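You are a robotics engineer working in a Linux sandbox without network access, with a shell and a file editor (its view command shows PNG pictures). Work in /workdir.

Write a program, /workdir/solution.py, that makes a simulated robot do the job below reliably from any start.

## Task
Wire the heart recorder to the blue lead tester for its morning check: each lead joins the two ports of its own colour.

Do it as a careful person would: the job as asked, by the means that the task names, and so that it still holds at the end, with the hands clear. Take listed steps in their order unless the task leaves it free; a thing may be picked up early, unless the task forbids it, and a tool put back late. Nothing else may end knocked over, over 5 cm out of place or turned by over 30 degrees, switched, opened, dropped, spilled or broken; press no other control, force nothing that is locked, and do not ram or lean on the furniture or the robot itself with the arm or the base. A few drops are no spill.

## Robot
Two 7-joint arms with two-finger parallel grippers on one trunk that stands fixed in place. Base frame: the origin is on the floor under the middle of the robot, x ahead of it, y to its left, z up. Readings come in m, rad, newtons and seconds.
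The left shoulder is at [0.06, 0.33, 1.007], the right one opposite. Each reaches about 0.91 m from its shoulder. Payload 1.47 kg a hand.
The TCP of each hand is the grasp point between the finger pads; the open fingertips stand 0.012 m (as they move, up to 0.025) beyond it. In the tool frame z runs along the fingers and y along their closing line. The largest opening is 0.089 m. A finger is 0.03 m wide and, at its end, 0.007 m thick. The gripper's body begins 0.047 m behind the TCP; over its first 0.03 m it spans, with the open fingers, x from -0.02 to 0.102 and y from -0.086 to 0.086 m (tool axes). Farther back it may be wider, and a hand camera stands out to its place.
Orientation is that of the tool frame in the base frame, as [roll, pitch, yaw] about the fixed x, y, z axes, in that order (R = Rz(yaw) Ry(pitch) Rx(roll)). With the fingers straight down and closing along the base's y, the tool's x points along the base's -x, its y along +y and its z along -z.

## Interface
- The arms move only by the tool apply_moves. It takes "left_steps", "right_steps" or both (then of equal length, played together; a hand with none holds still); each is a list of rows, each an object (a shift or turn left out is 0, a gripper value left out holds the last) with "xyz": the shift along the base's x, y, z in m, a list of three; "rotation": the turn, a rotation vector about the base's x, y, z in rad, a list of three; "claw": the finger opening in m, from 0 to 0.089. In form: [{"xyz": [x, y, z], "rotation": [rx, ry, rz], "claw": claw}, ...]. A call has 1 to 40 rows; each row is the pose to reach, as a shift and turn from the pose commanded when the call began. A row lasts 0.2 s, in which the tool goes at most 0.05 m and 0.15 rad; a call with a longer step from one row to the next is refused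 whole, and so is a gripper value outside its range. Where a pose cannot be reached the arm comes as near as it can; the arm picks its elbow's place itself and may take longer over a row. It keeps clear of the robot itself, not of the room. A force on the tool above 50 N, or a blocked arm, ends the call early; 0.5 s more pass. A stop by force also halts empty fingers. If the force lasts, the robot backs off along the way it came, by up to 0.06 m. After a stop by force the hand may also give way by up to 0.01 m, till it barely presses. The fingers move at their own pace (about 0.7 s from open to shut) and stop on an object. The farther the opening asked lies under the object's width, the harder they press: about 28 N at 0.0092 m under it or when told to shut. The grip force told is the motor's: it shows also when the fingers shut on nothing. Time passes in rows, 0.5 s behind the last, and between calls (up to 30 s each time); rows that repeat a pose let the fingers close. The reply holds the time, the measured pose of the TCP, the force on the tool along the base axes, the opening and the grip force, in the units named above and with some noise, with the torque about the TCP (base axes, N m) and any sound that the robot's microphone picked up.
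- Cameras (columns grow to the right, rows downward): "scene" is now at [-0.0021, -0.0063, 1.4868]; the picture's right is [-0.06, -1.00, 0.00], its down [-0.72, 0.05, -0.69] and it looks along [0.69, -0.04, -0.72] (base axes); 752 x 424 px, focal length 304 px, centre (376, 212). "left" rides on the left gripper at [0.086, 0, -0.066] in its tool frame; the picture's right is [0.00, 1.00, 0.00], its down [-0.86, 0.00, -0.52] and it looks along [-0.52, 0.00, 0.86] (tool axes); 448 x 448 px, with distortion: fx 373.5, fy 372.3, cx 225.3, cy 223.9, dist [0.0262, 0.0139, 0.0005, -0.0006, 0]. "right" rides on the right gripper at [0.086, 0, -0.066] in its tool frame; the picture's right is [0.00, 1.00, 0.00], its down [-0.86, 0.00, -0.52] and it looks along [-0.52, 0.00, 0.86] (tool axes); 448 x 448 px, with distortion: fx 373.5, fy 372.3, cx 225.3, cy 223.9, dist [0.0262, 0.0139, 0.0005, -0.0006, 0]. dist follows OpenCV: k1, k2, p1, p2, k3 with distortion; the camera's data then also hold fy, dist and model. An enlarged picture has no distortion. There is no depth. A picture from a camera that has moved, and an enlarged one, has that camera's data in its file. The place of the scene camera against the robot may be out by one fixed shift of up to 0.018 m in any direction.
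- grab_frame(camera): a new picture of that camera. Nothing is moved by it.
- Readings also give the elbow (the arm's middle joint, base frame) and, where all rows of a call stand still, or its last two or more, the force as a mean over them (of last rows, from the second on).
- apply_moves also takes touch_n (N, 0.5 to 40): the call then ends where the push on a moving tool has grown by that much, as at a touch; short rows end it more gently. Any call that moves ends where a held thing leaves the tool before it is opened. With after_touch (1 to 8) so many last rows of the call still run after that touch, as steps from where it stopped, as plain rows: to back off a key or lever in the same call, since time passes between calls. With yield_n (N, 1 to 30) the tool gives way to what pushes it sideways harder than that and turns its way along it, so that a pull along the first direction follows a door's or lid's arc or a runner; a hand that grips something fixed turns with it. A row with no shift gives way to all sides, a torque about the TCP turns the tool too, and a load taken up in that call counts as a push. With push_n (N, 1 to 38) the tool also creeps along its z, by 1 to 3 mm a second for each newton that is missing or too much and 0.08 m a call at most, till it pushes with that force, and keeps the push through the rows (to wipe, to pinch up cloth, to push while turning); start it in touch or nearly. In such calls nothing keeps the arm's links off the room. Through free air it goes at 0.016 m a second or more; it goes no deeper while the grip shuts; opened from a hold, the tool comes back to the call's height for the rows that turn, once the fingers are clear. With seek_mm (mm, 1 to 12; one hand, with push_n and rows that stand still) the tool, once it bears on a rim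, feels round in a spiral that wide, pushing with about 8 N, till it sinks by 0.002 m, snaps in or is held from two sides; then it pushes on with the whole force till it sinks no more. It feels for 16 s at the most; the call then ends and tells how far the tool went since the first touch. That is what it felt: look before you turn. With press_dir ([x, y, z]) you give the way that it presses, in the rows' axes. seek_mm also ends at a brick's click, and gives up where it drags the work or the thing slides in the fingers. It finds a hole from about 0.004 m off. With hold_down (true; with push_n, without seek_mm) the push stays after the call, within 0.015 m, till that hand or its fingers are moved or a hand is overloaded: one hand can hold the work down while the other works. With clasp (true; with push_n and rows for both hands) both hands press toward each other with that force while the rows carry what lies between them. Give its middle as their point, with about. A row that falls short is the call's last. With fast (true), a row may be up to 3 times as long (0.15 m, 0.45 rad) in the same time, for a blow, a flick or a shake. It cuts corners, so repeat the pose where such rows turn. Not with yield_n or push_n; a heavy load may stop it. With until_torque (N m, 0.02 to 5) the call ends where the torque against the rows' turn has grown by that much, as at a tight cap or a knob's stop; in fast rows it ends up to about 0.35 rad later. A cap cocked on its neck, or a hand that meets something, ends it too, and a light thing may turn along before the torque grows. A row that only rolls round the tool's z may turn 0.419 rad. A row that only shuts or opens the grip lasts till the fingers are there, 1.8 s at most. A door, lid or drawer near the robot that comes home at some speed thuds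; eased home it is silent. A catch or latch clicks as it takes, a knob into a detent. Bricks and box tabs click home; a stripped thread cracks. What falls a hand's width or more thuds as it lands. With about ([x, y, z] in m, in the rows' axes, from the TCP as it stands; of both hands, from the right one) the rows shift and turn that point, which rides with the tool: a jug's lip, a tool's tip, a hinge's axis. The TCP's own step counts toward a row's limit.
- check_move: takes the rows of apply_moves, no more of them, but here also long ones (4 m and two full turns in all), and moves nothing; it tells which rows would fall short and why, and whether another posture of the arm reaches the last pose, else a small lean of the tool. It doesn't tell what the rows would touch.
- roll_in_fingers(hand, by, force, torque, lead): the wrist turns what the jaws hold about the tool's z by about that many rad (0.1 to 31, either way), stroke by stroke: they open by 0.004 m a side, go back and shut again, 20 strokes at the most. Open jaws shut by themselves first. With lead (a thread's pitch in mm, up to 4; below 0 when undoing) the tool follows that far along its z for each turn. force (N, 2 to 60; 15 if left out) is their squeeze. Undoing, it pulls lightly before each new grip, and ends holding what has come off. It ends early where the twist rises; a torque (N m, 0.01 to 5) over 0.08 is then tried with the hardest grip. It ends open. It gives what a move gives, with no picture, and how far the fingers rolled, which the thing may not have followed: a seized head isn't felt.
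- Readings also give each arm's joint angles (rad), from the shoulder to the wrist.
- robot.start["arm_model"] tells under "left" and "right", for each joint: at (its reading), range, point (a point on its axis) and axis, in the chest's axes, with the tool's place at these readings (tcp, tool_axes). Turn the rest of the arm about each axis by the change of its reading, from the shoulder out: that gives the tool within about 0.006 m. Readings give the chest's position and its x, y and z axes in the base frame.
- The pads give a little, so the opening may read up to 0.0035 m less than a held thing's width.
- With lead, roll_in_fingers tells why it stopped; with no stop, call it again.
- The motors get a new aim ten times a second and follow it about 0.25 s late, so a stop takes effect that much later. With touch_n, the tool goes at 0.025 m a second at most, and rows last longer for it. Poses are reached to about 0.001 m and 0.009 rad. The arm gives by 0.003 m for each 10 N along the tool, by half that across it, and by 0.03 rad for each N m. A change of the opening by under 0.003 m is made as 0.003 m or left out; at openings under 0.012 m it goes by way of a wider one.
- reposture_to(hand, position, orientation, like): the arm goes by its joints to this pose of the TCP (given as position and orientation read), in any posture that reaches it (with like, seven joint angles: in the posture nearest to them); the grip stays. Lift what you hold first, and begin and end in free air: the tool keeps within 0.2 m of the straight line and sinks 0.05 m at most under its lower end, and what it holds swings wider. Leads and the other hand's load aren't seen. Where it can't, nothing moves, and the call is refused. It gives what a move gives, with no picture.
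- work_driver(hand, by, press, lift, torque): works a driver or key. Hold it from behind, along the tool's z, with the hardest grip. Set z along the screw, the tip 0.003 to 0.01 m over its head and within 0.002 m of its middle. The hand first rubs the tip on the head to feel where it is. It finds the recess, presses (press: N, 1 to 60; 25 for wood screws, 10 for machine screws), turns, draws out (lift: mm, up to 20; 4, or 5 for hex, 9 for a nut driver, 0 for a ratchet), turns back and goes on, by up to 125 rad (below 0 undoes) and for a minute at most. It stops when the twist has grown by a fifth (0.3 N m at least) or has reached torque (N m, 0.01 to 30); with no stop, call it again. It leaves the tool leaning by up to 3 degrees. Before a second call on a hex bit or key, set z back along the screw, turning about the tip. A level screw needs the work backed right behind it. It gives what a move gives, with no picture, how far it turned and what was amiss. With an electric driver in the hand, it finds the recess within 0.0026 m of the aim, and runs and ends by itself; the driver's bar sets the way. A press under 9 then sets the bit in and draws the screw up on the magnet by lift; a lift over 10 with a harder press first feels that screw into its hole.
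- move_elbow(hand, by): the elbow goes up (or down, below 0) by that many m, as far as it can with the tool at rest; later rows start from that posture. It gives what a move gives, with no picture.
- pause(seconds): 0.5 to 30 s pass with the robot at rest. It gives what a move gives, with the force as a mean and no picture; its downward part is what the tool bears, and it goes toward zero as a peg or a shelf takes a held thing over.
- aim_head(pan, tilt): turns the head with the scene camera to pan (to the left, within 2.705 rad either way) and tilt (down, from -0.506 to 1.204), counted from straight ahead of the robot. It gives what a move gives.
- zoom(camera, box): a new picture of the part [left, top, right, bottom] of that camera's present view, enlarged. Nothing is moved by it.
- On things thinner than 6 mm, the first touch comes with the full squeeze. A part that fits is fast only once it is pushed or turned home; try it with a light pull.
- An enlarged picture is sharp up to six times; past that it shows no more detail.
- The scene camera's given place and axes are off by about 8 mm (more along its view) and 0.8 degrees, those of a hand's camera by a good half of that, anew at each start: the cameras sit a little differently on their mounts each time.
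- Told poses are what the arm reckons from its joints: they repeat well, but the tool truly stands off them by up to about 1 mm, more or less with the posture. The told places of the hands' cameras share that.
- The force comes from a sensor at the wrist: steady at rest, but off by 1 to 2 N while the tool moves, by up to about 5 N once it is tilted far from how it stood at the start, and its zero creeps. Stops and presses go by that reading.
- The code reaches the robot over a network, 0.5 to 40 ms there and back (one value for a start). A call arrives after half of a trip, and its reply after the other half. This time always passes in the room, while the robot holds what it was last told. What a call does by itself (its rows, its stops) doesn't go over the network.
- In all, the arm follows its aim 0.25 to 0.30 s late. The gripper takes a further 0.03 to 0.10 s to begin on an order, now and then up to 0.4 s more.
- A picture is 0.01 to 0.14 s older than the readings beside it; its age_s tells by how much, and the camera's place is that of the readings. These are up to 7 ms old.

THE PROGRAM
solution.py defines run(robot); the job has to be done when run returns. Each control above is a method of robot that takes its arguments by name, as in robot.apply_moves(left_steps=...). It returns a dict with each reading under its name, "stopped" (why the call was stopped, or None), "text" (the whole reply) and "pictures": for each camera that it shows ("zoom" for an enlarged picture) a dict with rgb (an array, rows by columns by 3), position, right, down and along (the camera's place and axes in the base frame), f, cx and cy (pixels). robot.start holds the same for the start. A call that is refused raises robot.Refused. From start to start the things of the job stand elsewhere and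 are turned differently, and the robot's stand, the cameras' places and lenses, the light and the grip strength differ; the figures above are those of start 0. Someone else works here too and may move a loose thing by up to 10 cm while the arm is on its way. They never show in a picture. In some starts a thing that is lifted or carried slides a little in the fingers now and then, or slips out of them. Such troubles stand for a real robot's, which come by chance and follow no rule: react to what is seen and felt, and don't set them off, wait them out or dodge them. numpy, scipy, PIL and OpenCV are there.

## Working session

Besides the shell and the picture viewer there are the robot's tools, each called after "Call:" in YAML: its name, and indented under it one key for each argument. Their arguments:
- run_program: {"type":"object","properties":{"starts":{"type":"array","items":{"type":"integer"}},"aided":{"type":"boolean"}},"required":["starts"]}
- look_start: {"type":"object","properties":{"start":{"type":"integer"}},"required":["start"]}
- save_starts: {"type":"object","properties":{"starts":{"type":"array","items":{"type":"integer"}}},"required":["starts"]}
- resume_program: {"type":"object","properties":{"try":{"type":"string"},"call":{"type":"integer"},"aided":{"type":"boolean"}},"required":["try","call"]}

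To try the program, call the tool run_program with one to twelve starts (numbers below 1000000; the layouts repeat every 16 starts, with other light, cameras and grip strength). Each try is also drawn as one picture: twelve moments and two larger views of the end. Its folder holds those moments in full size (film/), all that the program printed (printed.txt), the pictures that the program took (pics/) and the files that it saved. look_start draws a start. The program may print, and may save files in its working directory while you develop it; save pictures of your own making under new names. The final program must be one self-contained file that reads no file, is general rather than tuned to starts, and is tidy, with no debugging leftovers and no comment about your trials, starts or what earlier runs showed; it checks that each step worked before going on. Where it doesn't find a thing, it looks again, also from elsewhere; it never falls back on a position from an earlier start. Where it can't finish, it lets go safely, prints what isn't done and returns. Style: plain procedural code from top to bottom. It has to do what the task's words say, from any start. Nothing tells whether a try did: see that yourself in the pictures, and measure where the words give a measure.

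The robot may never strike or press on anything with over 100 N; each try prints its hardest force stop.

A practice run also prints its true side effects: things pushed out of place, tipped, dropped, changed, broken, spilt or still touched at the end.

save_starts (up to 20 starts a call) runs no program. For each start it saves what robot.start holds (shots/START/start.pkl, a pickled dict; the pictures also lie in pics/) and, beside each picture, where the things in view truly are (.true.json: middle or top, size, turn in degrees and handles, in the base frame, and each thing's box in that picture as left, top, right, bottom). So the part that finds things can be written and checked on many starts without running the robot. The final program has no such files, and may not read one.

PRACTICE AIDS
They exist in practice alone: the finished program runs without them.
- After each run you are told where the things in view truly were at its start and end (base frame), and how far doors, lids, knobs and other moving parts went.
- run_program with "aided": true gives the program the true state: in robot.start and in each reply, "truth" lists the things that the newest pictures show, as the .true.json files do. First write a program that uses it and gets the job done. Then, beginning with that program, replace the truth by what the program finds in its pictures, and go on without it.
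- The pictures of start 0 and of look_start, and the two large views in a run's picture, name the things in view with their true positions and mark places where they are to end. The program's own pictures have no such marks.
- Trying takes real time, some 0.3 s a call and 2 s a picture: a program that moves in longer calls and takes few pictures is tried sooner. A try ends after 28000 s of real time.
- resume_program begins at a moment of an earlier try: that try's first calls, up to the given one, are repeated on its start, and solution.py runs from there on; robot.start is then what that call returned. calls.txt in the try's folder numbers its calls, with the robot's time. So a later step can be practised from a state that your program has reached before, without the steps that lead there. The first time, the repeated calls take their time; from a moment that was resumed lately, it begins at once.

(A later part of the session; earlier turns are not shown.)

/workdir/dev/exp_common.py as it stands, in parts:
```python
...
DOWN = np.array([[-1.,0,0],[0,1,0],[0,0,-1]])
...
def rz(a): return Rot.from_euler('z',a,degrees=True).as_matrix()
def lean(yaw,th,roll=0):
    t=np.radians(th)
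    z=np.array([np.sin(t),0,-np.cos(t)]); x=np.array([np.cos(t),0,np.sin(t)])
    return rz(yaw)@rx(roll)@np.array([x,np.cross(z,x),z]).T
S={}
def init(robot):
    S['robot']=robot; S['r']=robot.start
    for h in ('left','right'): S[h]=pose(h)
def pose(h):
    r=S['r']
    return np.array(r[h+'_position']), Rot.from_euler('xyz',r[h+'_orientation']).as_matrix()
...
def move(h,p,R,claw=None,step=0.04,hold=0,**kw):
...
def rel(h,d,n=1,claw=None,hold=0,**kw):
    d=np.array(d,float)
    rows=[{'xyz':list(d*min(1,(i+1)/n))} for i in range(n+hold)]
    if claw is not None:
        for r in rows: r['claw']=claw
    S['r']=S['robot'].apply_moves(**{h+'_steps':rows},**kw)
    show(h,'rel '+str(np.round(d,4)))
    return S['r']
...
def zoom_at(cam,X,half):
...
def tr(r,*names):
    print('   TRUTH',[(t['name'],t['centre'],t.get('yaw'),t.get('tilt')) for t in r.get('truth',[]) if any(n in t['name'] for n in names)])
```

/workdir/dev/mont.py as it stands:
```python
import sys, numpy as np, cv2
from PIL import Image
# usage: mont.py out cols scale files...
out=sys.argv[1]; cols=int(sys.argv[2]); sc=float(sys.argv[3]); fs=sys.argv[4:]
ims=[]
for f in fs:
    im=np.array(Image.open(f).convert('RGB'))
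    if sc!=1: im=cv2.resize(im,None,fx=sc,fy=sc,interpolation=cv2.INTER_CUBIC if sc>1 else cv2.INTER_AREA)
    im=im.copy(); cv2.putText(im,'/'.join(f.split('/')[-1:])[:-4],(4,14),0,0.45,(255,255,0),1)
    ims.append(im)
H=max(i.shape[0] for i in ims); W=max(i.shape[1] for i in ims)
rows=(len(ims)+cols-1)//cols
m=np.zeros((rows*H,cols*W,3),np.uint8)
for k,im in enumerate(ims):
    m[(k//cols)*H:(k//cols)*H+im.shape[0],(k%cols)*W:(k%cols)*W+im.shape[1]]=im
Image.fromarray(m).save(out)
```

Call:
resume_program:
  try: "005_start0"
  call: 27
  aided: true

```text
start 0: the program ran to its end; ended at 37 s after 9 calls; force stops 1, the hardest at 50 N; side effects: none; picture: runs/006_start0/film.png
truly, at the start (base frame, m): green lead middle [0.546, -0.152, 0.742]; green plug middle [0.564, 0.042, 0.746], turned -119.0 degrees; green plug middle [0.529, -0.347, 0.746], turned 0.0 degrees; white lead middle [0.585, -0.051, 0.743]; white plug middle [0.576, 0.14, 0.746], turned -2.0 degrees; white plug middle [0.581, -0.242, 0.746], turned -10.0 degrees; red lead middle [0.638, -0.152, 0.743]; red plug middle [0.624, 0.041, 0.746], turned -4.0 degrees; red plug middle [0.654, -0.345, 0.746], turned 76.0 degrees; black lead middle [0.642, -0.077, 0.743]; black plug middle [0.637, 0.119, 0.746], turned 14.0 degrees; black plug middle [0.654, -0.272, 0.746], turned -23.0 degrees; round tape measure middle [0.6, 0.23, 0.749], turned -90.0 degrees
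truly, at the end (base frame, m): green lead middle [0.554, -0.148, 0.743]; green plug middle [0.56, 0.047, 0.747], turned -142.0 degrees; white lead middle [0.594, -0.046, 0.752]; white plug middle [0.687, 0.094, 0.782], turned -89.0 degrees; white plug middle [0.579, -0.24, 0.746], turned 174.0 degrees; red lead middle [0.638, -0.152, 0.743]; red plug middle [0.624, 0.041, 0.746], turned -3.0 degrees; black lead middle [0.642, -0.077, 0.743]; black plug middle [0.637, 0.119, 0.746], turned 14.0 degrees; black plug middle [0.654, -0.272, 0.746], turned -23.0 degrees; thick memo pad middle [0.695, 0.223, 0.748], turned -87.0 degrees; round tape measure middle [0.6, 0.23, 0.749], turned -90.0 degrees; heart recorder middle [0.823, 0.031, 0.783], turned -90.0 degrees; chart marker middle [0.791, 0.295, 0.758], turned -90.0 degrees; chart marker middle [0.835, 0.295, 0.758], turned -90.0 degrees; desk file holder middle [0.645, 0.37, 0.76], turned -90.0 degrees
at 50 N (the readings are from after the stop); the commanded pose is now the measured one
     ['the right tool went since the first touch: [0.0231, 0.0049, 0.0002]', 'stops so far: 1, the hardest at 50 N', 'stopped in row 5 (right hand): the force on the tool passed its limit at 50 N (the readings are from after the stop); the commanded pose is now the measured one']
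time_s: 33.1
left_position: [0.4311, 0.1679, 0.9284]
left_orientation: [3.14, 0.445, 2.833]
left_force: [0.2, 0.0, -0.1]
left_mean force: [0.11, -0.21, 0.0]
left_ft_torque: [0.0, 0.03, 0.0]
left_finger_gap: 0.089
left_gripper_force: 0.1
left_joint angles: [0.812, -0.454, -0.429, 2.723, -0.531, 0.438, -2.632]
left_elbow: [0.0169, 0.4069, 1.291]
right_position: [0.6775, 0.0946, 0.8062]
right_orientation: [3.112, -0.55, 0.029]
right_force: [-0.3, 0.3, -0.6]
right_mean force: [-11.28, -1.06, 0.64]
right_ft_torque: [-0.04, 0.02, -0.04]
right_finger_gap: 0.0122
right_gripper_force: 28.1
right_joint angles: [1.08, 1.018, -0.6, 1.33, 0.195, 0.503, 0.66]
right_elbow: [0.2141, -0.104, 1.1241]
right joints allow a turn about the tool's z of: [2.793, -4.363]
the right tool went since the first touch: [0.0231, 0.0049, 0.0002]
chest position: [-0.0, -0.0, 1.0071]
chest axes: [[1.0, 0.0, 0.0], [0.0, 1.0, 0.0], [0.0, 0.0, 1.0]]
head pan, tilt: [-0.063, 0.806]
stops so far: 1, the hardest at 50 N
stopped in row 5 (right hand): the force on the tool passed its limit at 50 N (the readings are from after the stop); the commanded pose is now the measured one
   TRUTH [('white plug', [0.687, 0.094, 0.782], -90.0, 90), ('heart recorder', [0.823, 0.031, 0.783], -90.0, 0)]
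rel [0. 0. 0.] right t 34.2 p [0.6775, 0.0946, 0.8061] o [3.112, -0.55, 0.029] F [-0.2, 0.3, -0.5] [-0.46, 0.42, -0.48] T [-0.01, -0.02, -0.02] gap 0.0122 27.5 stop None
     ['stops so far: 1, the hardest at 50 N']
rel [0. 0. 0.] right t 35.6 p [0.6774, 0.0947, 0.8062] o [3.112, -0.55, 0.029] F [-0.4, 0.7, -0.4] [-0.45, 0.58, -0.29] T [-0.06, -0.01, -0.05] gap 0.0253 0.1 stop None
     ['stops so far: 1, the hardest at 50 N']
   TRUTH [('white plug', [0.687, 0.094, 0.782], -89.0, 90), ('heart recorder', [0.823, 0.031, 0.783], -90.0, 0)]
rel [-0.03  0.    0.04] right t 36.8 p [0.6478, 0.0942, 0.8457] o [3.11, -0.55, 0.03] F [0.0, 0.4, 0.1] None T [-0.05, 0.0, -0.04] gap 0.0253 0.1 stop None
     ['stops so far: 1, the hardest at 50 N']
   TRUTH [('white plug', [0.687, 0.094, 0.782], -89.0, 90), ('heart recorder', [0.823, 0.031, 0.783], -90.0, 0)]
```

```bash
cd /workdir; head -3 runs/006_start0/printed.txt | cut -c1-400; P=runs/006_start0/pics; python3 dev/mont.py dev/a.png 4 0.8 $(ls $P/*.png | grep -v 000_ | grep -v scene)
```

```text
rel [0.002  0.0001 0.    ] right t 28.9 p [0.6488, 0.0893, 0.8061] o [-3.136, -0.702, 0.033] F [-0.1, 0.5, -0.4] None T [-0.07, -0.03, -0.05] gap 0.0125 27.6 stop None
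rel [0. 0. 0.] right t 33.1 p [0.6775, 0.0946, 0.8062] o [3.112, -0.55, 0.029] F [-0.3, 0.3, -0.6] [-11.28, -1.06, 0.64] T [-0.04, 0.02, -0.04] gap 0.0122 28.1 stop stopped in row 5 (right hand): the force on the tool passed its limit at 50 N (the readings are from after the stop); the commanded pose is now the measured one
     ['the right tool went since the first touch: [0.0231, 0.0049, 0.0002]', 'stops so far: 1, the hardest at 50 N', 'stopped in row 5 (right hand): the force on the tool passed its limit at 50 N (the readings are from after the stop); the commanded pose is now the measured one']
```

View /workdir/dev/a.png

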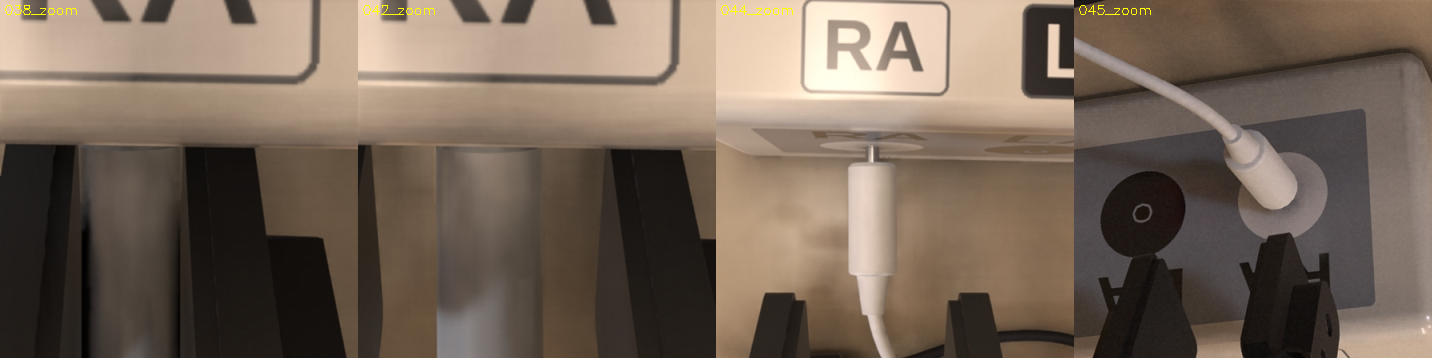

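```bash
cd /workdir; tail -22 runs/005_start0/calls.txt | tr '\n' ';'; cat > dev/e5.py <<'E'
def run(robot):
    init(robot)
    a=rz(2)@np.array([1,0,0])
    hole=np.array([0.693,0.0895,0.782])
    for i in range(22):
        r=rel('right',-0.0015*a,n=1,hold=2)
        if i%7==6:
            r=zoom_at('right',hole,60); tr(r,'white plug','recorder')
E
cat dev/exp_common.py dev/e5.py > solution.py
```

```text
22 23.6 s zoom;23 23.6 s zoom;24 23.6 s grab_frame;25 25.8 s apply_moves;26 26.7 s apply_moves;27 27.9 s apply_moves;28 27.9 s zoom;29 29.1 s apply_moves;30 30.2 s apply_moves;31 31.4 s apply_moves;32 32.6 s apply_moves;33 32.6 s zoom;34 33.7 s apply_moves;35 34.9 s apply_moves;36 36.1 s apply_moves;37 37.2 s apply_moves;38 37.2 s zoom;39 38.4 s apply_moves;40 39.6 s apply_moves;41 40.7 s apply_moves;42 41.9 s apply_moves;43 41.9 s zoom;
```

Call:
resume_program:
  try: "005_start0"
  call: 42
  aided: true

```text
start 0: the program ran to its end; ended at 67 s after 25 calls; force stops 0; side effects: w white lead a is still touched; picture: runs/007_start0/film.png
truly, at the start (base frame, m): green lead middle [0.546, -0.152, 0.742]; green plug middle [0.564, 0.042, 0.746], turned -119.0 degrees; green plug middle [0.529, -0.347, 0.746], turned 0.0 degrees; white lead middle [0.585, -0.051, 0.743]; white plug middle [0.576, 0.14, 0.746], turned -2.0 degrees; white plug middle [0.581, -0.242, 0.746], turned -10.0 degrees; red lead middle [0.638, -0.152, 0.743]; red plug middle [0.624, 0.041, 0.746], turned -4.0 degrees; red plug middle [0.654, -0.345, 0.746], turned 76.0 degrees; black lead middle [0.642, -0.077, 0.743]; black plug middle [0.637, 0.119, 0.746], turned 14.0 degrees; black plug middle [0.654, -0.272, 0.746], turned -23.0 degrees; round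 tape measure middle [0.6, 0.23, 0.749], turned -90.0 degrees
truly, at the end (base frame, m): green lead middle [0.548, -0.151, 0.742]; green plug middle [0.55, 0.044, 0.747], turned -21.0 degrees; white lead middle [0.579, -0.049, 0.753]; white plug middle [0.654, 0.09, 0.782], turned -125.0 degrees; red lead middle [0.638, -0.152, 0.743]; red plug middle [0.624, 0.041, 0.746], turned -3.0 degrees; black lead middle [0.642, -0.077, 0.743]; black plug middle [0.637, 0.119, 0.746], turned 14.0 degrees; thick memo pad middle [0.695, 0.223, 0.748], turned -87.0 degrees; round tape measure middle [0.6, 0.23, 0.749], turned -90.0 degrees; heart recorder middle [0.815, 0.031, 0.783], turned -88.0 degrees; chart marker middle [0.791, 0.295, 0.758], turned -90.0 degrees; desk file holder middle [0.645, 0.37, 0.76], turned -90.0 degrees; chart marker middle [0.835, 0.295, 0.758], turned -90.0 degrees; pen rest middle [0.835, 0.295, 0.748], turned -90.0 degrees; lead tester middle [0.759, -0.194, 0.782], turned -94.0 degrees
] [10.09, 3.13, -4.99] T [0.02, -0.13, 0.0] gap 0.0122 28.0 stop None
rel [-0.0015 -0.0001 -0.    ] right t 54.7 p [0.6595, 0.0889, 0.8066] o [-3.133, -0.712, 0.031] F [11.1, 3.5, -5.1] [10.97, 3.48, -4.99] T [0.04, -0.19, 0.02] gap 0.0125 28.0 stop None
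rel [-0.0015 -0.0001 -0.    ] right t 55.8 p [0.6585, 0.0885, 0.8071] o [-3.133, -0.712, 0.029] F [11.6, 3.6, -4.2] [11.47, 3.54, -4.37] T [0.04, -0.16, 0.01] gap 0.0125 27.8 stop None
rel [-0.0015 -0.0001 -0.    ] right t 57.0 p [0.6585, 0.0885, 0.8071] o [-3.133, -0.713, 0.03] F [13.0, 3.5, -5.2] [13.25, 3.57, -5.18] T [0.06, -0.26, 0.04] gap 0.0125 28.2 stop None
rel [-0.0015 -0.0001 -0.    ] right t 58.2 p [0.6491, 0.0891, 0.8063] o [-3.136, -0.702, 0.033] F [0.1, 0.4, -0.3] [0.17, 0.17, -0.25] T [-0.05, -0.01, -0.04] gap 0.0125 28.2 stop None
   TRUTH [('white plug', [0.665, 0.09, 0.782], -125.0, 85), ('heart recorder', [0.815, 0.031, 0.783], -88.0, 0)]
rel [-0.0015 -0.0001 -0.    ] right t 59.3 p [0.6483, 0.0893, 0.8062] o [-3.136, -0.702, 0.033] F [0.4, 0.3, -0.4] [0.29, 0.38, -0.27] T [-0.03, 0.01, -0.03] gap 0.0125 27.7 stop None
rel [-0.0015 -0.0001 -0.    ] right t 60.5 p [0.6469, 0.0895, 0.806] o [-3.136, -0.702, 0.033] F [0.4, 0.2, -0.4] [0.36, 0.35, -0.25] T [-0.02, 0.02, -0.02] gap 0.0125 27.9 stop None
rel [-0.0015 -0.0001 -0.    ] right t 61.7 p [0.645, 0.0894, 0.806] o [-3.136, -0.702, 0.033] F [0.3, 0.4, -0.3] [0.45, 0.4, -0.25] T [-0.04, 0.0, -0.04] gap 0.0125 27.7 stop None
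rel [-0.0015 -0.0001 -0.    ] right t 62.8 p [0.644, 0.0893, 0.8059] o [-3.136, -0.702, 0.033] F [0.1, 0.6, -0.3] [0.29, 0.51, -0.22] T [-0.06, -0.02, -0.07] gap 0.0125 27.6 stop None
rel [-0.0015 -0.0001 -0.    ] right t 64.0 p [0.6419, 0.0886, 0.8059] o [-3.136, -0.702, 0.033] F [0.3, 0.7, -0.2] [0.19, 0.53, -0.09] T [-0.06, 0.02, -0.07] gap 0.0125 28.4 stop None
rel [-0.0015 -0.0001 -0.    ] right t 65.2 p [0.641, 0.0888, 0.806] o [-3.136, -0.702, 0.033] F [0.1, 0.3, -0.2] [0.34, 0.3, -0.17] T [-0.02, -0.01, -0.04] gap 0.0125 27.7 stop None
rel [-0.0015 -0.0001 -0.    ] right t 66.3 p [0.6389, 0.0889, 0.8061] o [-3.136, -0.702, 0.033] F [0.4, 0.6, -0.3] [0.28, 0.45, -0.26] T [-0.06, 0.02, -0.06] gap 0.0125 28.3 stop None
   TRUTH [('white plug', [0.655, 0.09, 0.782], -125.0, 85), ('heart recorder', [0.815, 0.031, 0.783], -88.0, 0)]
rel [-0.0015 -0.0001 -0.    ] right t 67.5 p [0.6379, 0.0888, 0.8058] o [-3.136, -0.702, 0.033] F [0.3, 0.6, -0.2] [0.28, 0.45, -0.17] T [-0.06, 0.03, -0.07] gap 0.0125 28.1 stop None
```

```bash
cd /workdir; cut -c1-250 runs/007_start0/printed.txt
```

```text
rel [-0.0015 -0.0001 -0.    ] right t 43.0 p [0.6609, 0.0906, 0.8038] o [3.14, -0.679, 0.035] F [-19.0, -5.6, 2.8] [-18.94, -5.63, 2.64] T [-0.16, 0.4, -0.21] gap 0.0125 27.8 stop None
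rel [-0.0015 -0.0001 -0.    ] right t 44.2 p [0.6609, 0.0904, 0.8038] o [-3.141, -0.683, 0.035] F [-14.3, -3.7, 0.3] [-13.97, -3.75, 0.13] T [-0.13, 0.32, -0.16] gap 0.0125 28.1 stop None
rel [-0.0015 -0.0001 -0.    ] right t 45.4 p [0.6609, 0.0904, 0.8037] o [-3.14, -0.684, 0.033] F [-12.3, -3.3, 0.5] [-12.31, -3.36, 0.54] T [-0.12, 0.3, -0.14] gap 0.0125 28.0 stop None
rel [-0.0015 -0.0001 -0.    ] right t 46.5 p [0.6608, 0.0904, 0.8037] o [-3.138, -0.689, 0.033] F [-7.7, -1.7, -0.6] [-7.8, -1.8, -0.58] T [-0.09, 0.22, -0.12] gap 0.0125 28.3 stop None
rel [-0.0015 -0.0001 -0.    ] right t 47.7 p [0.6608, 0.0904, 0.8038] o [-3.138, -0.691, 0.033] F [-5.3, -0.8, -1.2] [-5.39, -0.94, -1.28] T [-0.08, 0.19, -0.1] gap 0.0125 27.7 stop None
rel [-0.0015 -0.0001 -0.    ] right t 48.9 p [0.6609, 0.0899, 0.8047] o [-3.138, -0.694, 0.033] F [-2.3, -0.2, -2.8] [-2.17, -0.23, -2.76] T [-0.07, 0.15, -0.07] gap 0.0125 28.1 stop None
rel [-0.0015 -0.0001 -0.    ] right t 50.0 p [0.6608, 0.0898, 0.805] o [-3.136, -0.698, 0.033] F [-0.8, -0.1, -2.8] [-0.77, -0.08, -2.85] T [-0.04, 0.08, -0.04] gap 0.0125 28.5 stop None
   TRUTH [('white plug', [0.676, 0.09, 0.782], -85.0, 90), ('heart recorder', [0.815, 0.031, 0.783], -88.0, 0)]
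rel [-0.0015 -0.0001 -0.    ] right t 51.2 p [0.6605, 0.0897, 0.8062] o [-3.135, -0.704, 0.034] F [3.3, 0.8, -3.1] [3.48, 0.64, -3.11] T [-0.05, 0.0, -0.04] gap 0.0122 27.3 stop None
rel [-0.0015 -0.0001 -0.    ] right t 52.4 p [0.6604, 0.0896, 0.8063] o [-3.135, -0.705, 0.033] F [5.8, 1.5, -3.8] [5.83, 1.53, -3.78] T [0.0, -0.04, 0.0] gap 0.0122 28.0 stop None
rel [-0.0015 -0.0001 -0.    ] right t 53.5 p [0.6602, 0.0894, 0.8065] o [-3.133, -0.71, 0.031] F [9.9, 3.3, -4.8] [10.09, 3.13, -4.99] T [0.02, -0.13, 0.0] gap 0.0122 28.0 stop None
rel [-0.0015 -0.0001 -0.    ] right t 54.7 p [0.6595, 0.0889, 0.8066] o [-3.133, -0.712, 0.031] F [11.1, 3.5, -5.1] [10.97, 3.48, -4.99] T [0.04, -0.19, 0.02] gap 0.0125 28.0 stop None
rel [-0.0015 -0.0001 -0.    ] right t 55.8 p [0.6585, 0.0885, 0.8071] o [-3.133, -0.712, 0.029] F [11.6, 3.6, -4.2] [11.47, 3.54, -4.37] T [0.04, -0.16, 0.01] gap 0.0125 27.8 stop None
rel [-0.0015 -0.0001 -0.    ] right t 57.0 p [0.6585, 0.0885, 0.8071] o [-3.133, -0.713, 0.03] F [13.0, 3.5, -5.2] [13.25, 3.57, -5.18] T [0.06, -0.26, 0.04] gap 0.0125 28.2 stop None
rel [-0.0015 -0.0001 -0.    ] right t 58.2 p [0.6491, 0.0891, 0.8063] o [-3.136, -0.702, 0.033] F [0.1, 0.4, -0.3] [0.17, 0.17, -0.25] T [-0.05, -0.01, -0.04] gap 0.0125 28.2 stop None
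   TRUTH [('white plug', [0.665, 0.09, 0.782], -125.0, 85), ('heart recorder', [0.815, 0.031, 0.783], -88.0, 0)]
rel [-0.0015 -0.0001 -0.    ] right t 59.3 p [0.6483, 0.0893, 0.8062] o [-3.136, -0.702, 0.033] F [0.4, 0.3, -0.4] [0.29, 0.38, -0.27] T [-0.03, 0.01, -0.03] gap 0.0125 27.7 stop None
rel [-0.0015 -0.0001 -0.    ] right t 60.5 p [0.6469, 0.0895, 0.806] o [-3.136, -0.702, 0.033] F [0.4, 0.2, -0.4] [0.36, 0.35, -0.25] T [-0.02, 0.02, -0.02] gap 0.0125 27.9 stop None
rel [-0.0015 -0.0001 -0.    ] right t 61.7 p [0.645, 0.0894, 0.806] o [-3.136, -0.702, 0.033] F [0.3, 0.4, -0.3] [0.45, 0.4, -0.25] T [-0.04, 0.0, -0.04] gap 0.0125 27.7 stop None
rel [-0.0015 -0.0001 -0.    ] right t 62.8 p [0.644, 0.0893, 0.8059] o [-3.136, -0.702, 0.033] F [0.1, 0.6, -0.3] [0.29, 0.51, -0.22] T [-0.06, -0.02, -0.07] gap 0.0125 27.6 stop None
rel [-0.0015 -0.0001 -0.    ] right t 64.0 p [0.6419, 0.0886, 0.8059] o [-3.136, -0.702, 0.033] F [0.3, 0.7, -0.2] [0.19, 0.53, -0.09] T [-0.06, 0.02, -0.07] gap 0.0125 28.4 stop None
rel [-0.0015 -0.0001 -0.    ] right t 65.2 p [0.641, 0.0888, 0.806] o [-3.136, -0.702, 0.033] F [0.1, 0.3, -0.2] [0.34, 0.3, -0.17] T [-0.02, -0.01, -0.04] gap 0.0125 27.7 stop None
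rel [-0.0015 -0.0001 -0.    ] right t 66.3 p [0.6389, 0.0889, 0.8061] o [-3.136, -0.702, 0.033] F [0.4, 0.6, -0.3] [0.28, 0.45, -0.26] T [-0.06, 0.02, -0.06] gap 0.0125 28.3 stop None
   TRUTH [('white plug', [0.655, 0.09, 0.782], -125.0, 85), ('heart recorder', [0.815, 0.031, 0.783], -88.0, 0)]
rel [-0.0015 -0.0001 -0.    ] right t 67.5 p [0.6379, 0.0888, 0.8058] o [-3.136, -0.702, 0.033] F [0.3, 0.6, -0.2] [0.28, 0.45, -0.17] T [-0.06, 0.03, -0.07] gap 0.0125 28.1 stop None
```

```bash
cd /workdir; cat > dev/e6.py <<'E'
def step(d):
    S['r']=S['robot'].apply_moves(right_steps=[{'xyz':list(d)}]*3)
    r=S['r']; return r['right_position'][0], np.round(r['right_mean force'],1)
def run(robot):
    init(robot)
    a=rz(2)@np.array([1,0,0])
    hole=np.array([0.693,0.0895,0.782])
    rel('right',[0,0.0002,0],hold=1)
    for F in (5.2,7,9,12,16):
        print('== F',F)
        log=[];n=0
        while n<30:
            x,f=step(0.001*a); n+=1; log.append((x,*f.tolist()))
            if -f[0]>F: break
        print('in',' '.join('%.1f:%.1f,%.1f,%.1f'%((l[0]-0.65)*1000,*l[1:]) for l in log))
        r=zoom_at('right',hole-0.004*a,45); tr(r,'white plug','recorder')
        log=[]
        while len(log)<30:
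            x,f=step(-0.0015*a); log.append((x,*f.tolist()))
            if x<0.6495 and abs(f[0])<1: break
        print('out',' '.join('%.1f:%.1f,%.1f,%.1f'%((l[0]-0.65)*1000,*l[1:]) for l in log))
E
cat dev/exp_common.py dev/e6.py > solution.py
```

```text
(no output)
```

Call:
resume_program:
  try: "005_start0"
  call: 27
  aided: true

```text
start 0: the program ran to its end; ended at 156 s after 115 calls; force stops 0; side effects: w white lead a is still touched; picture: runs/008_start0/film.png
truly, at the start (base frame, m): green lead middle [0.546, -0.152, 0.742]; green plug middle [0.564, 0.042, 0.746], turned -119.0 degrees; green plug middle [0.529, -0.347, 0.746], turned 0.0 degrees; white lead middle [0.585, -0.051, 0.743]; white plug middle [0.576, 0.14, 0.746], turned -2.0 degrees; white plug middle [0.581, -0.242, 0.746], turned -10.0 degrees; red lead middle [0.638, -0.152, 0.743]; red plug middle [0.624, 0.041, 0.746], turned -4.0 degrees; red plug middle [0.654, -0.345, 0.746], turned 76.0 degrees; black lead middle [0.642, -0.077, 0.743]; black plug middle [0.637, 0.119, 0.746], turned 14.0 degrees; black plug middle [0.654, -0.272, 0.746], turned -23.0 degrees; round tape measure middle [0.6, 0.23, 0.749], turned -90.0 degrees
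truly, at the end (base frame, m): green lead middle [0.548, -0.151, 0.742]; green plug middle [0.551, 0.044, 0.747], turned -24.0 degrees; white lead middle [0.58, -0.05, 0.753]; white plug middle [0.662, 0.087, 0.782], turned -110.0 degrees; red lead middle [0.638, -0.152, 0.743]; red plug middle [0.624, 0.041, 0.746], turned -3.0 degrees; black lead middle [0.642, -0.077, 0.743]; black plug middle [0.637, 0.119, 0.746], turned 14.0 degrees; thick memo pad middle [0.695, 0.223, 0.748], turned -87.0 degrees; round tape measure middle [0.6, 0.23, 0.749], turned -90.0 degrees; heart recorder middle [0.812, 0.03, 0.783], turned -87.0 degrees; chart marker middle [0.791, 0.295, 0.758], turned -90.0 degrees; chart marker middle [0.835, 0.295, 0.758], turned -90.0 degrees; desk file holder middle [0.645, 0.37, 0.76], turned -90.0 degrees; pen rest middle [0.835, 0.295, 0.748], turned -90.0 degrees; lead tester middle [0.759, -0.194, 0.782], turned -94.0 degrees
0.3,-0.3 2.2:-1.6,-0.4,-0.1 2.4:-2.4,-0.2,-0.2 3.4:-3.6,-0.6,0.2 3.7:-4.7,-0.9,0.5 4.2:-5.8,-1.2,0.9
   TRUTH [('white plug', [0.672, 0.09, 0.782], -93.0, 90), ('heart recorder', [0.815, 0.031, 0.783], -88.0, 0)]
out 4.2:-2.9,-0.3,-0.2 4.1:-0.6,0.4,-0.8 2.1:0.1,0.0,-0.4 1.0:0.3,0.3,-0.2 -1.0:0.3,0.3,-0.3
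== F 7
in 0.1:0.3,0.2,-0.4 0.9:0.2,0.3,-0.4 1.9:-0.6,0.0,0.1 2.3:-1.8,0.0,0.1 3.0:-3.4,-0.3,0.1 3.4:-4.4,-0.5,0.4 4.1:-5.7,-0.9,0.9 4.3:-6.7,-1.2,1.3 6.6:-3.8,-0.4,0.4 6.6:-4.7,-0.8,0.8 7.1:-5.9,-1.4,1.2 7.7:-8.1,-2.2,1.8
   TRUTH [('white plug', [0.675, 0.09, 0.782], -88.0, 90), ('heart recorder', [0.815, 0.031, 0.783], -88.0, 0)]
out 7.6:-4.8,-1.2,0.6 7.6:-2.1,1.1,-0.4 7.6:1.9,2.9,-1.4 7.6:3.4,2.7,-1.8 5.8:4.1,3.0,-1.8 4.9:4.5,3.4,-2.0 0.3:-0.1,0.6,0.5 -0.3:0.3,0.3,-0.2 -2.4:0.2,0.4,-0.1
== F 9
in -1.4:0.3,0.5,-0.3 -0.3:0.1,0.3,-0.3 0.5:0.1,0.3,-0.1 1.3:-0.1,0.8,-0.3 2.0:-1.0,-0.0,0.0 2.6:-2.2,-0.3,0.2 3.5:-3.6,-0.7,0.4 3.7:-4.6,-1.1,0.8 4.3:-5.7,-1.5,1.2 4.5:-6.6,-1.8,1.5 6.6:-3.9,-1.0,0.5 6.9:-6.4,-2.0,1.4 7.7:-7.4,-2.1,1.5 7.9:-8.2,-2.5,1.6 8.1:-9.6,-2.8,1.3
   TRUTH [('white plug', [0.675, 0.09, 0.782], -80.0, 91), ('heart recorder', [0.815, 0.031, 0.783], -88.0, 0)]
out 8.0:-5.3,-0.7,-0.2 8.0:-3.0,0.1,-0.9 7.9:0.4,2.0,-2.2 7.7:2.4,3.2,-2.3 7.6:6.5,4.8,-3.3 7.5:8.7,5.6,-4.1 7.4:10.1,6.0,-3.8 6.9:12.0,5.9,-4.3 5.9:12.8,5.2,-4.3 5.3:13.2,4.9,-4.0 -3.5:1.4,0.5,-0.3 -4.9:0.4,0.4,-0.2
== F 12
in -3.9:0.4,0.4,-0.2 -3.9:0.2,0.3,-0.4 -3.1:0.3,0.3,-0.2 -2.8:-2.1,-0.2,0.5 -2.8:-4.6,-0.9,1.0 -2.7:-6.4,-1.3,1.4 -2.4:-8.5,-1.8,1.8 -2.3:-9.5,-1.4,1.5 -2.2:-11.5,-1.8,1.8 -2.2:-12.9,-1.9,1.5
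   TRUTH [('white plug', [0.665, 0.09, 0.78], -78.0, 91), ('heart recorder', [0.814, 0.031, 0.783], -88.0, 0)]
out -2.2:-11.1,-1.5,1.0 0.9:-2.8,0.7,0.0 0.0:0.2,1.1,-0.5 -0.7:0.3,0.4,0.0
== F 16
in -0.7:0.3,0.4,0.1 0.4:-0.9,0.2,-0.0 0.8:-2.3,0.0,0.3 1.4:-3.6,-0.3,0.6 1.7:-4.6,-0.7,0.9 2.4:-6.0,-1.1,1.3 4.0:-4.2,-0.5,0.6 5.2:-4.7,-0.9,0.9 5.7:-6.1,-1.3,1.4 5.5:-7.3,-1.7,1.8 5.8:-8.4,-1.9,1.9 6.4:-9.8,-2.2,1.9 6.4:-10.6,-2.7,2.2 6.6:-12.5,-3.1,2.7 6.8:-14.0,-2.9,2.4 6.8:-15.9,-2.9,2.7 7.5:-17.1,-3.2,2.7
   TRUTH [('white plug', [0.674, 0.089, 0.781], -71.0, 92), ('heart recorder', [0.814, 0.031, 0.783], -88.0, 0)]
out 7.5:-13.8,-2.4,1.7 7.4:-11.5,-1.7,1.1 7.3:-7.1,-0.5,-0.2 7.3:-4.9,0.2,-0.9 7.1:-1.7,1.8,-1.5 7.0:0.2,2.5,-2.0 7.0:3.8,3.7,-2.6 6.9:6.5,5.0,-3.6 6.7:9.4,6.0,-3.7 6.4:11.5,6.7,-4.2 5.3:11.4,5.9,-3.9 4.6:12.8,5.4,-4.2 3.6:12.6,4.5,-3.8 -5.1:1.5,0.4,-0.1 -6.5:0.2,0.2,0.1
```

```bash
cd /workdir; cat runs/008_start0/printed.txt;  P=runs/008_start0/pics; python3 dev/mont.py dev/a.png 5 0.6 $(ls $P/*.png | grep -v 000_ | grep -v scene)
```

```text
rel [0.     0.0002 0.    ] right t 28.9 p [0.6468, 0.0891, 0.8064] o [-3.136, -0.702, 0.033] F [0.2, 0.3, -0.5] None T [-0.04, -0.02, -0.04] gap 0.0125 28.1 stop None
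== F 5.2
in -2.2:0.3,0.2,-0.4 -1.3:0.1,0.2,-0.4 -0.1:0.1,0.2,-0.4 0.8:-0.2,0.1,-0.4 1.8:-0.5,-0.3,-0.3 2.2:-1.6,-0.4,-0.1 2.4:-2.4,-0.2,-0.2 3.4:-3.6,-0.6,0.2 3.7:-4.7,-0.9,0.5 4.2:-5.8,-1.2,0.9
   TRUTH [('white plug', [0.672, 0.09, 0.782], -93.0, 90), ('heart recorder', [0.815, 0.031, 0.783], -88.0, 0)]
out 4.2:-2.9,-0.3,-0.2 4.1:-0.6,0.4,-0.8 2.1:0.1,0.0,-0.4 1.0:0.3,0.3,-0.2 -1.0:0.3,0.3,-0.3
== F 7
in 0.1:0.3,0.2,-0.4 0.9:0.2,0.3,-0.4 1.9:-0.6,0.0,0.1 2.3:-1.8,0.0,0.1 3.0:-3.4,-0.3,0.1 3.4:-4.4,-0.5,0.4 4.1:-5.7,-0.9,0.9 4.3:-6.7,-1.2,1.3 6.6:-3.8,-0.4,0.4 6.6:-4.7,-0.8,0.8 7.1:-5.9,-1.4,1.2 7.7:-8.1,-2.2,1.8
   TRUTH [('white plug', [0.675, 0.09, 0.782], -88.0, 90), ('heart recorder', [0.815, 0.031, 0.783], -88.0, 0)]
out 7.6:-4.8,-1.2,0.6 7.6:-2.1,1.1,-0.4 7.6:1.9,2.9,-1.4 7.6:3.4,2.7,-1.8 5.8:4.1,3.0,-1.8 4.9:4.5,3.4,-2.0 0.3:-0.1,0.6,0.5 -0.3:0.3,0.3,-0.2 -2.4:0.2,0.4,-0.1
== F 9
in -1.4:0.3,0.5,-0.3 -0.3:0.1,0.3,-0.3 0.5:0.1,0.3,-0.1 1.3:-0.1,0.8,-0.3 2.0:-1.0,-0.0,0.0 2.6:-2.2,-0.3,0.2 3.5:-3.6,-0.7,0.4 3.7:-4.6,-1.1,0.8 4.3:-5.7,-1.5,1.2 4.5:-6.6,-1.8,1.5 6.6:-3.9,-1.0,0.5 6.9:-6.4,-2.0,1.4 7.7:-7.4,-2.1,1.5 7.9:-8.2,-2.5,1.6 8.1:-9.6,-2.8,1.3
   TRUTH [('white plug', [0.675, 0.09, 0.782], -80.0, 91), ('heart recorder', [0.815, 0.031, 0.783], -88.0, 0)]
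out 8.0:-5.3,-0.7,-0.2 8.0:-3.0,0.1,-0.9 7.9:0.4,2.0,-2.2 7.7:2.4,3.2,-2.3 7.6:6.5,4.8,-3.3 7.5:8.7,5.6,-4.1 7.4:10.1,6.0,-3.8 6.9:12.0,5.9,-4.3 5.9:12.8,5.2,-4.3 5.3:13.2,4.9,-4.0 -3.5:1.4,0.5,-0.3 -4.9:0.4,0.4,-0.2
== F 12
in -3.9:0.4,0.4,-0.2 -3.9:0.2,0.3,-0.4 -3.1:0.3,0.3,-0.2 -2.8:-2.1,-0.2,0.5 -2.8:-4.6,-0.9,1.0 -2.7:-6.4,-1.3,1.4 -2.4:-8.5,-1.8,1.8 -2.3:-9.5,-1.4,1.5 -2.2:-11.5,-1.8,1.8 -2.2:-12.9,-1.9,1.5
   TRUTH [('white plug', [0.665, 0.09, 0.78], -78.0, 91), ('heart recorder', [0.814, 0.031, 0.783], -88.0, 0)]
out -2.2:-11.1,-1.5,1.0 0.9:-2.8,0.7,0.0 0.0:0.2,1.1,-0.5 -0.7:0.3,0.4,0.0
== F 16
in -0.7:0.3,0.4,0.1 0.4:-0.9,0.2,-0.0 0.8:-2.3,0.0,0.3 1.4:-3.6,-0.3,0.6 1.7:-4.6,-0.7,0.9 2.4:-6.0,-1.1,1.3 4.0:-4.2,-0.5,0.6 5.2:-4.7,-0.9,0.9 5.7:-6.1,-1.3,1.4 5.5:-7.3,-1.7,1.8 5.8:-8.4,-1.9,1.9 6.4:-9.8,-2.2,1.9 6.4:-10.6,-2.7,2.2 6.6:-12.5,-3.1,2.7 6.8:-14.0,-2.9,2.4 6.8:-15.9,-2.9,2.7 7.5:-17.1,-3.2,2.7
   TRUTH [('white plug', [0.674, 0.089, 0.781], -71.0, 92), ('heart recorder', [0.814, 0.031, 0.783], -88.0, 0)]
out 7.5:-13.8,-2.4,1.7 7.4:-11.5,-1.7,1.1 7.3:-7.1,-0.5,-0.2 7.3:-4.9,0.2,-0.9 7.1:-1.7,1.8,-1.5 7.0:0.2,2.5,-2.0 7.0:3.8,3.7,-2.6 6.9:6.5,5.0,-3.6 6.7:9.4,6.0,-3.7 6.4:11.5,6.7,-4.2 5.3:11.4,5.9,-3.9 4.6:12.8,5.4,-4.2 3.6:12.6,4.5,-3.8 -5.1:1.5,0.4,-0.1 -6.5:0.2,0.2,0.1
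```

View /workdir/dev/a.png

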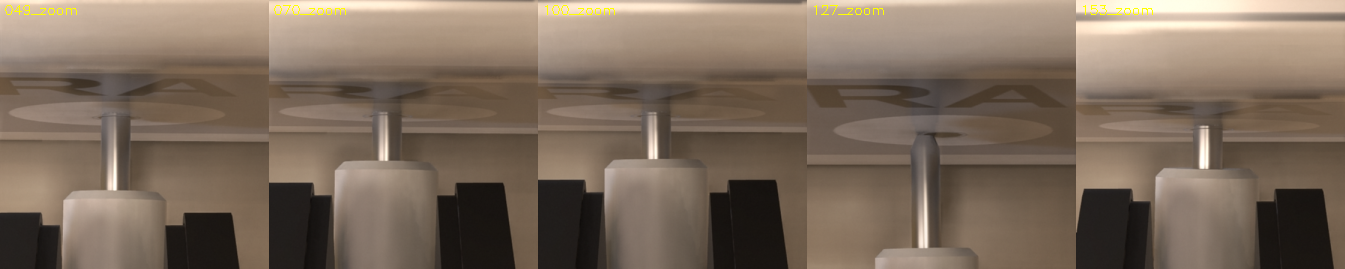

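```bash
cd /workdir; cat > dev/e7.py <<'E'
def step(d):
    S['r']=S['robot'].apply_moves(right_steps=[{'xyz':list(d)}]*3)
    r=S['r']; return np.array(r['right_position']), np.round(r['right_mean force'],1)
def run(robot):
    init(robot)
    tape=[t for t in robot.start['truth'] if 'tape' in t['name']][0]['centre']
    off=np.array([tape[0]-0.6,tape[1]-0.23,0])
    move('left',[0.35,0.35,1.1],DOWN)
    move('right',np.array([0.48,-0.15,1.0])+off,rz(-90)@DOWN,claw=0.0)
    move('right',np.array([0.6,-0.08,1.0])+off,lean(0,45))
    r=robot.grab_frame(camera='right')
    T=r['truth']
    r=robot.grab_frame(camera='scene'); T=T+r['truth']
    for name,depth in (('lead tester',0.07),('heart recorder',0.12)):
        t=[t for t in T if t['name']==name][0]
        yaw=t['yaw']+90; a=rz(yaw)@[1,0,0]; b=rz(yaw)@[0,1,0]
        for s in (0.063,0.0):
            p=np.array(t['centre'])-a*(depth+0.04)+b*s; p[2]=0.79
            move('right',p,lean(yaw,45))
            rel('right',0.03*a,n=6,touch_n=2)
            p0=pose('right')[0]; log=[]
            for i in range(14):
                x,f=step(0.002*a); log.append('%.1f:%.1f,%.1f,%.1f'%((x-p0)@a*1000,*f))
                if (x-p0)@a>0.006 or -f[0]>35: break
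            print('PUSH',name,s,' '.join(log))
            rel('right',-0.04*a,n=2)
E
cat dev/exp_common.py dev/e7.py > solution.py
```

```text
(no output)
```

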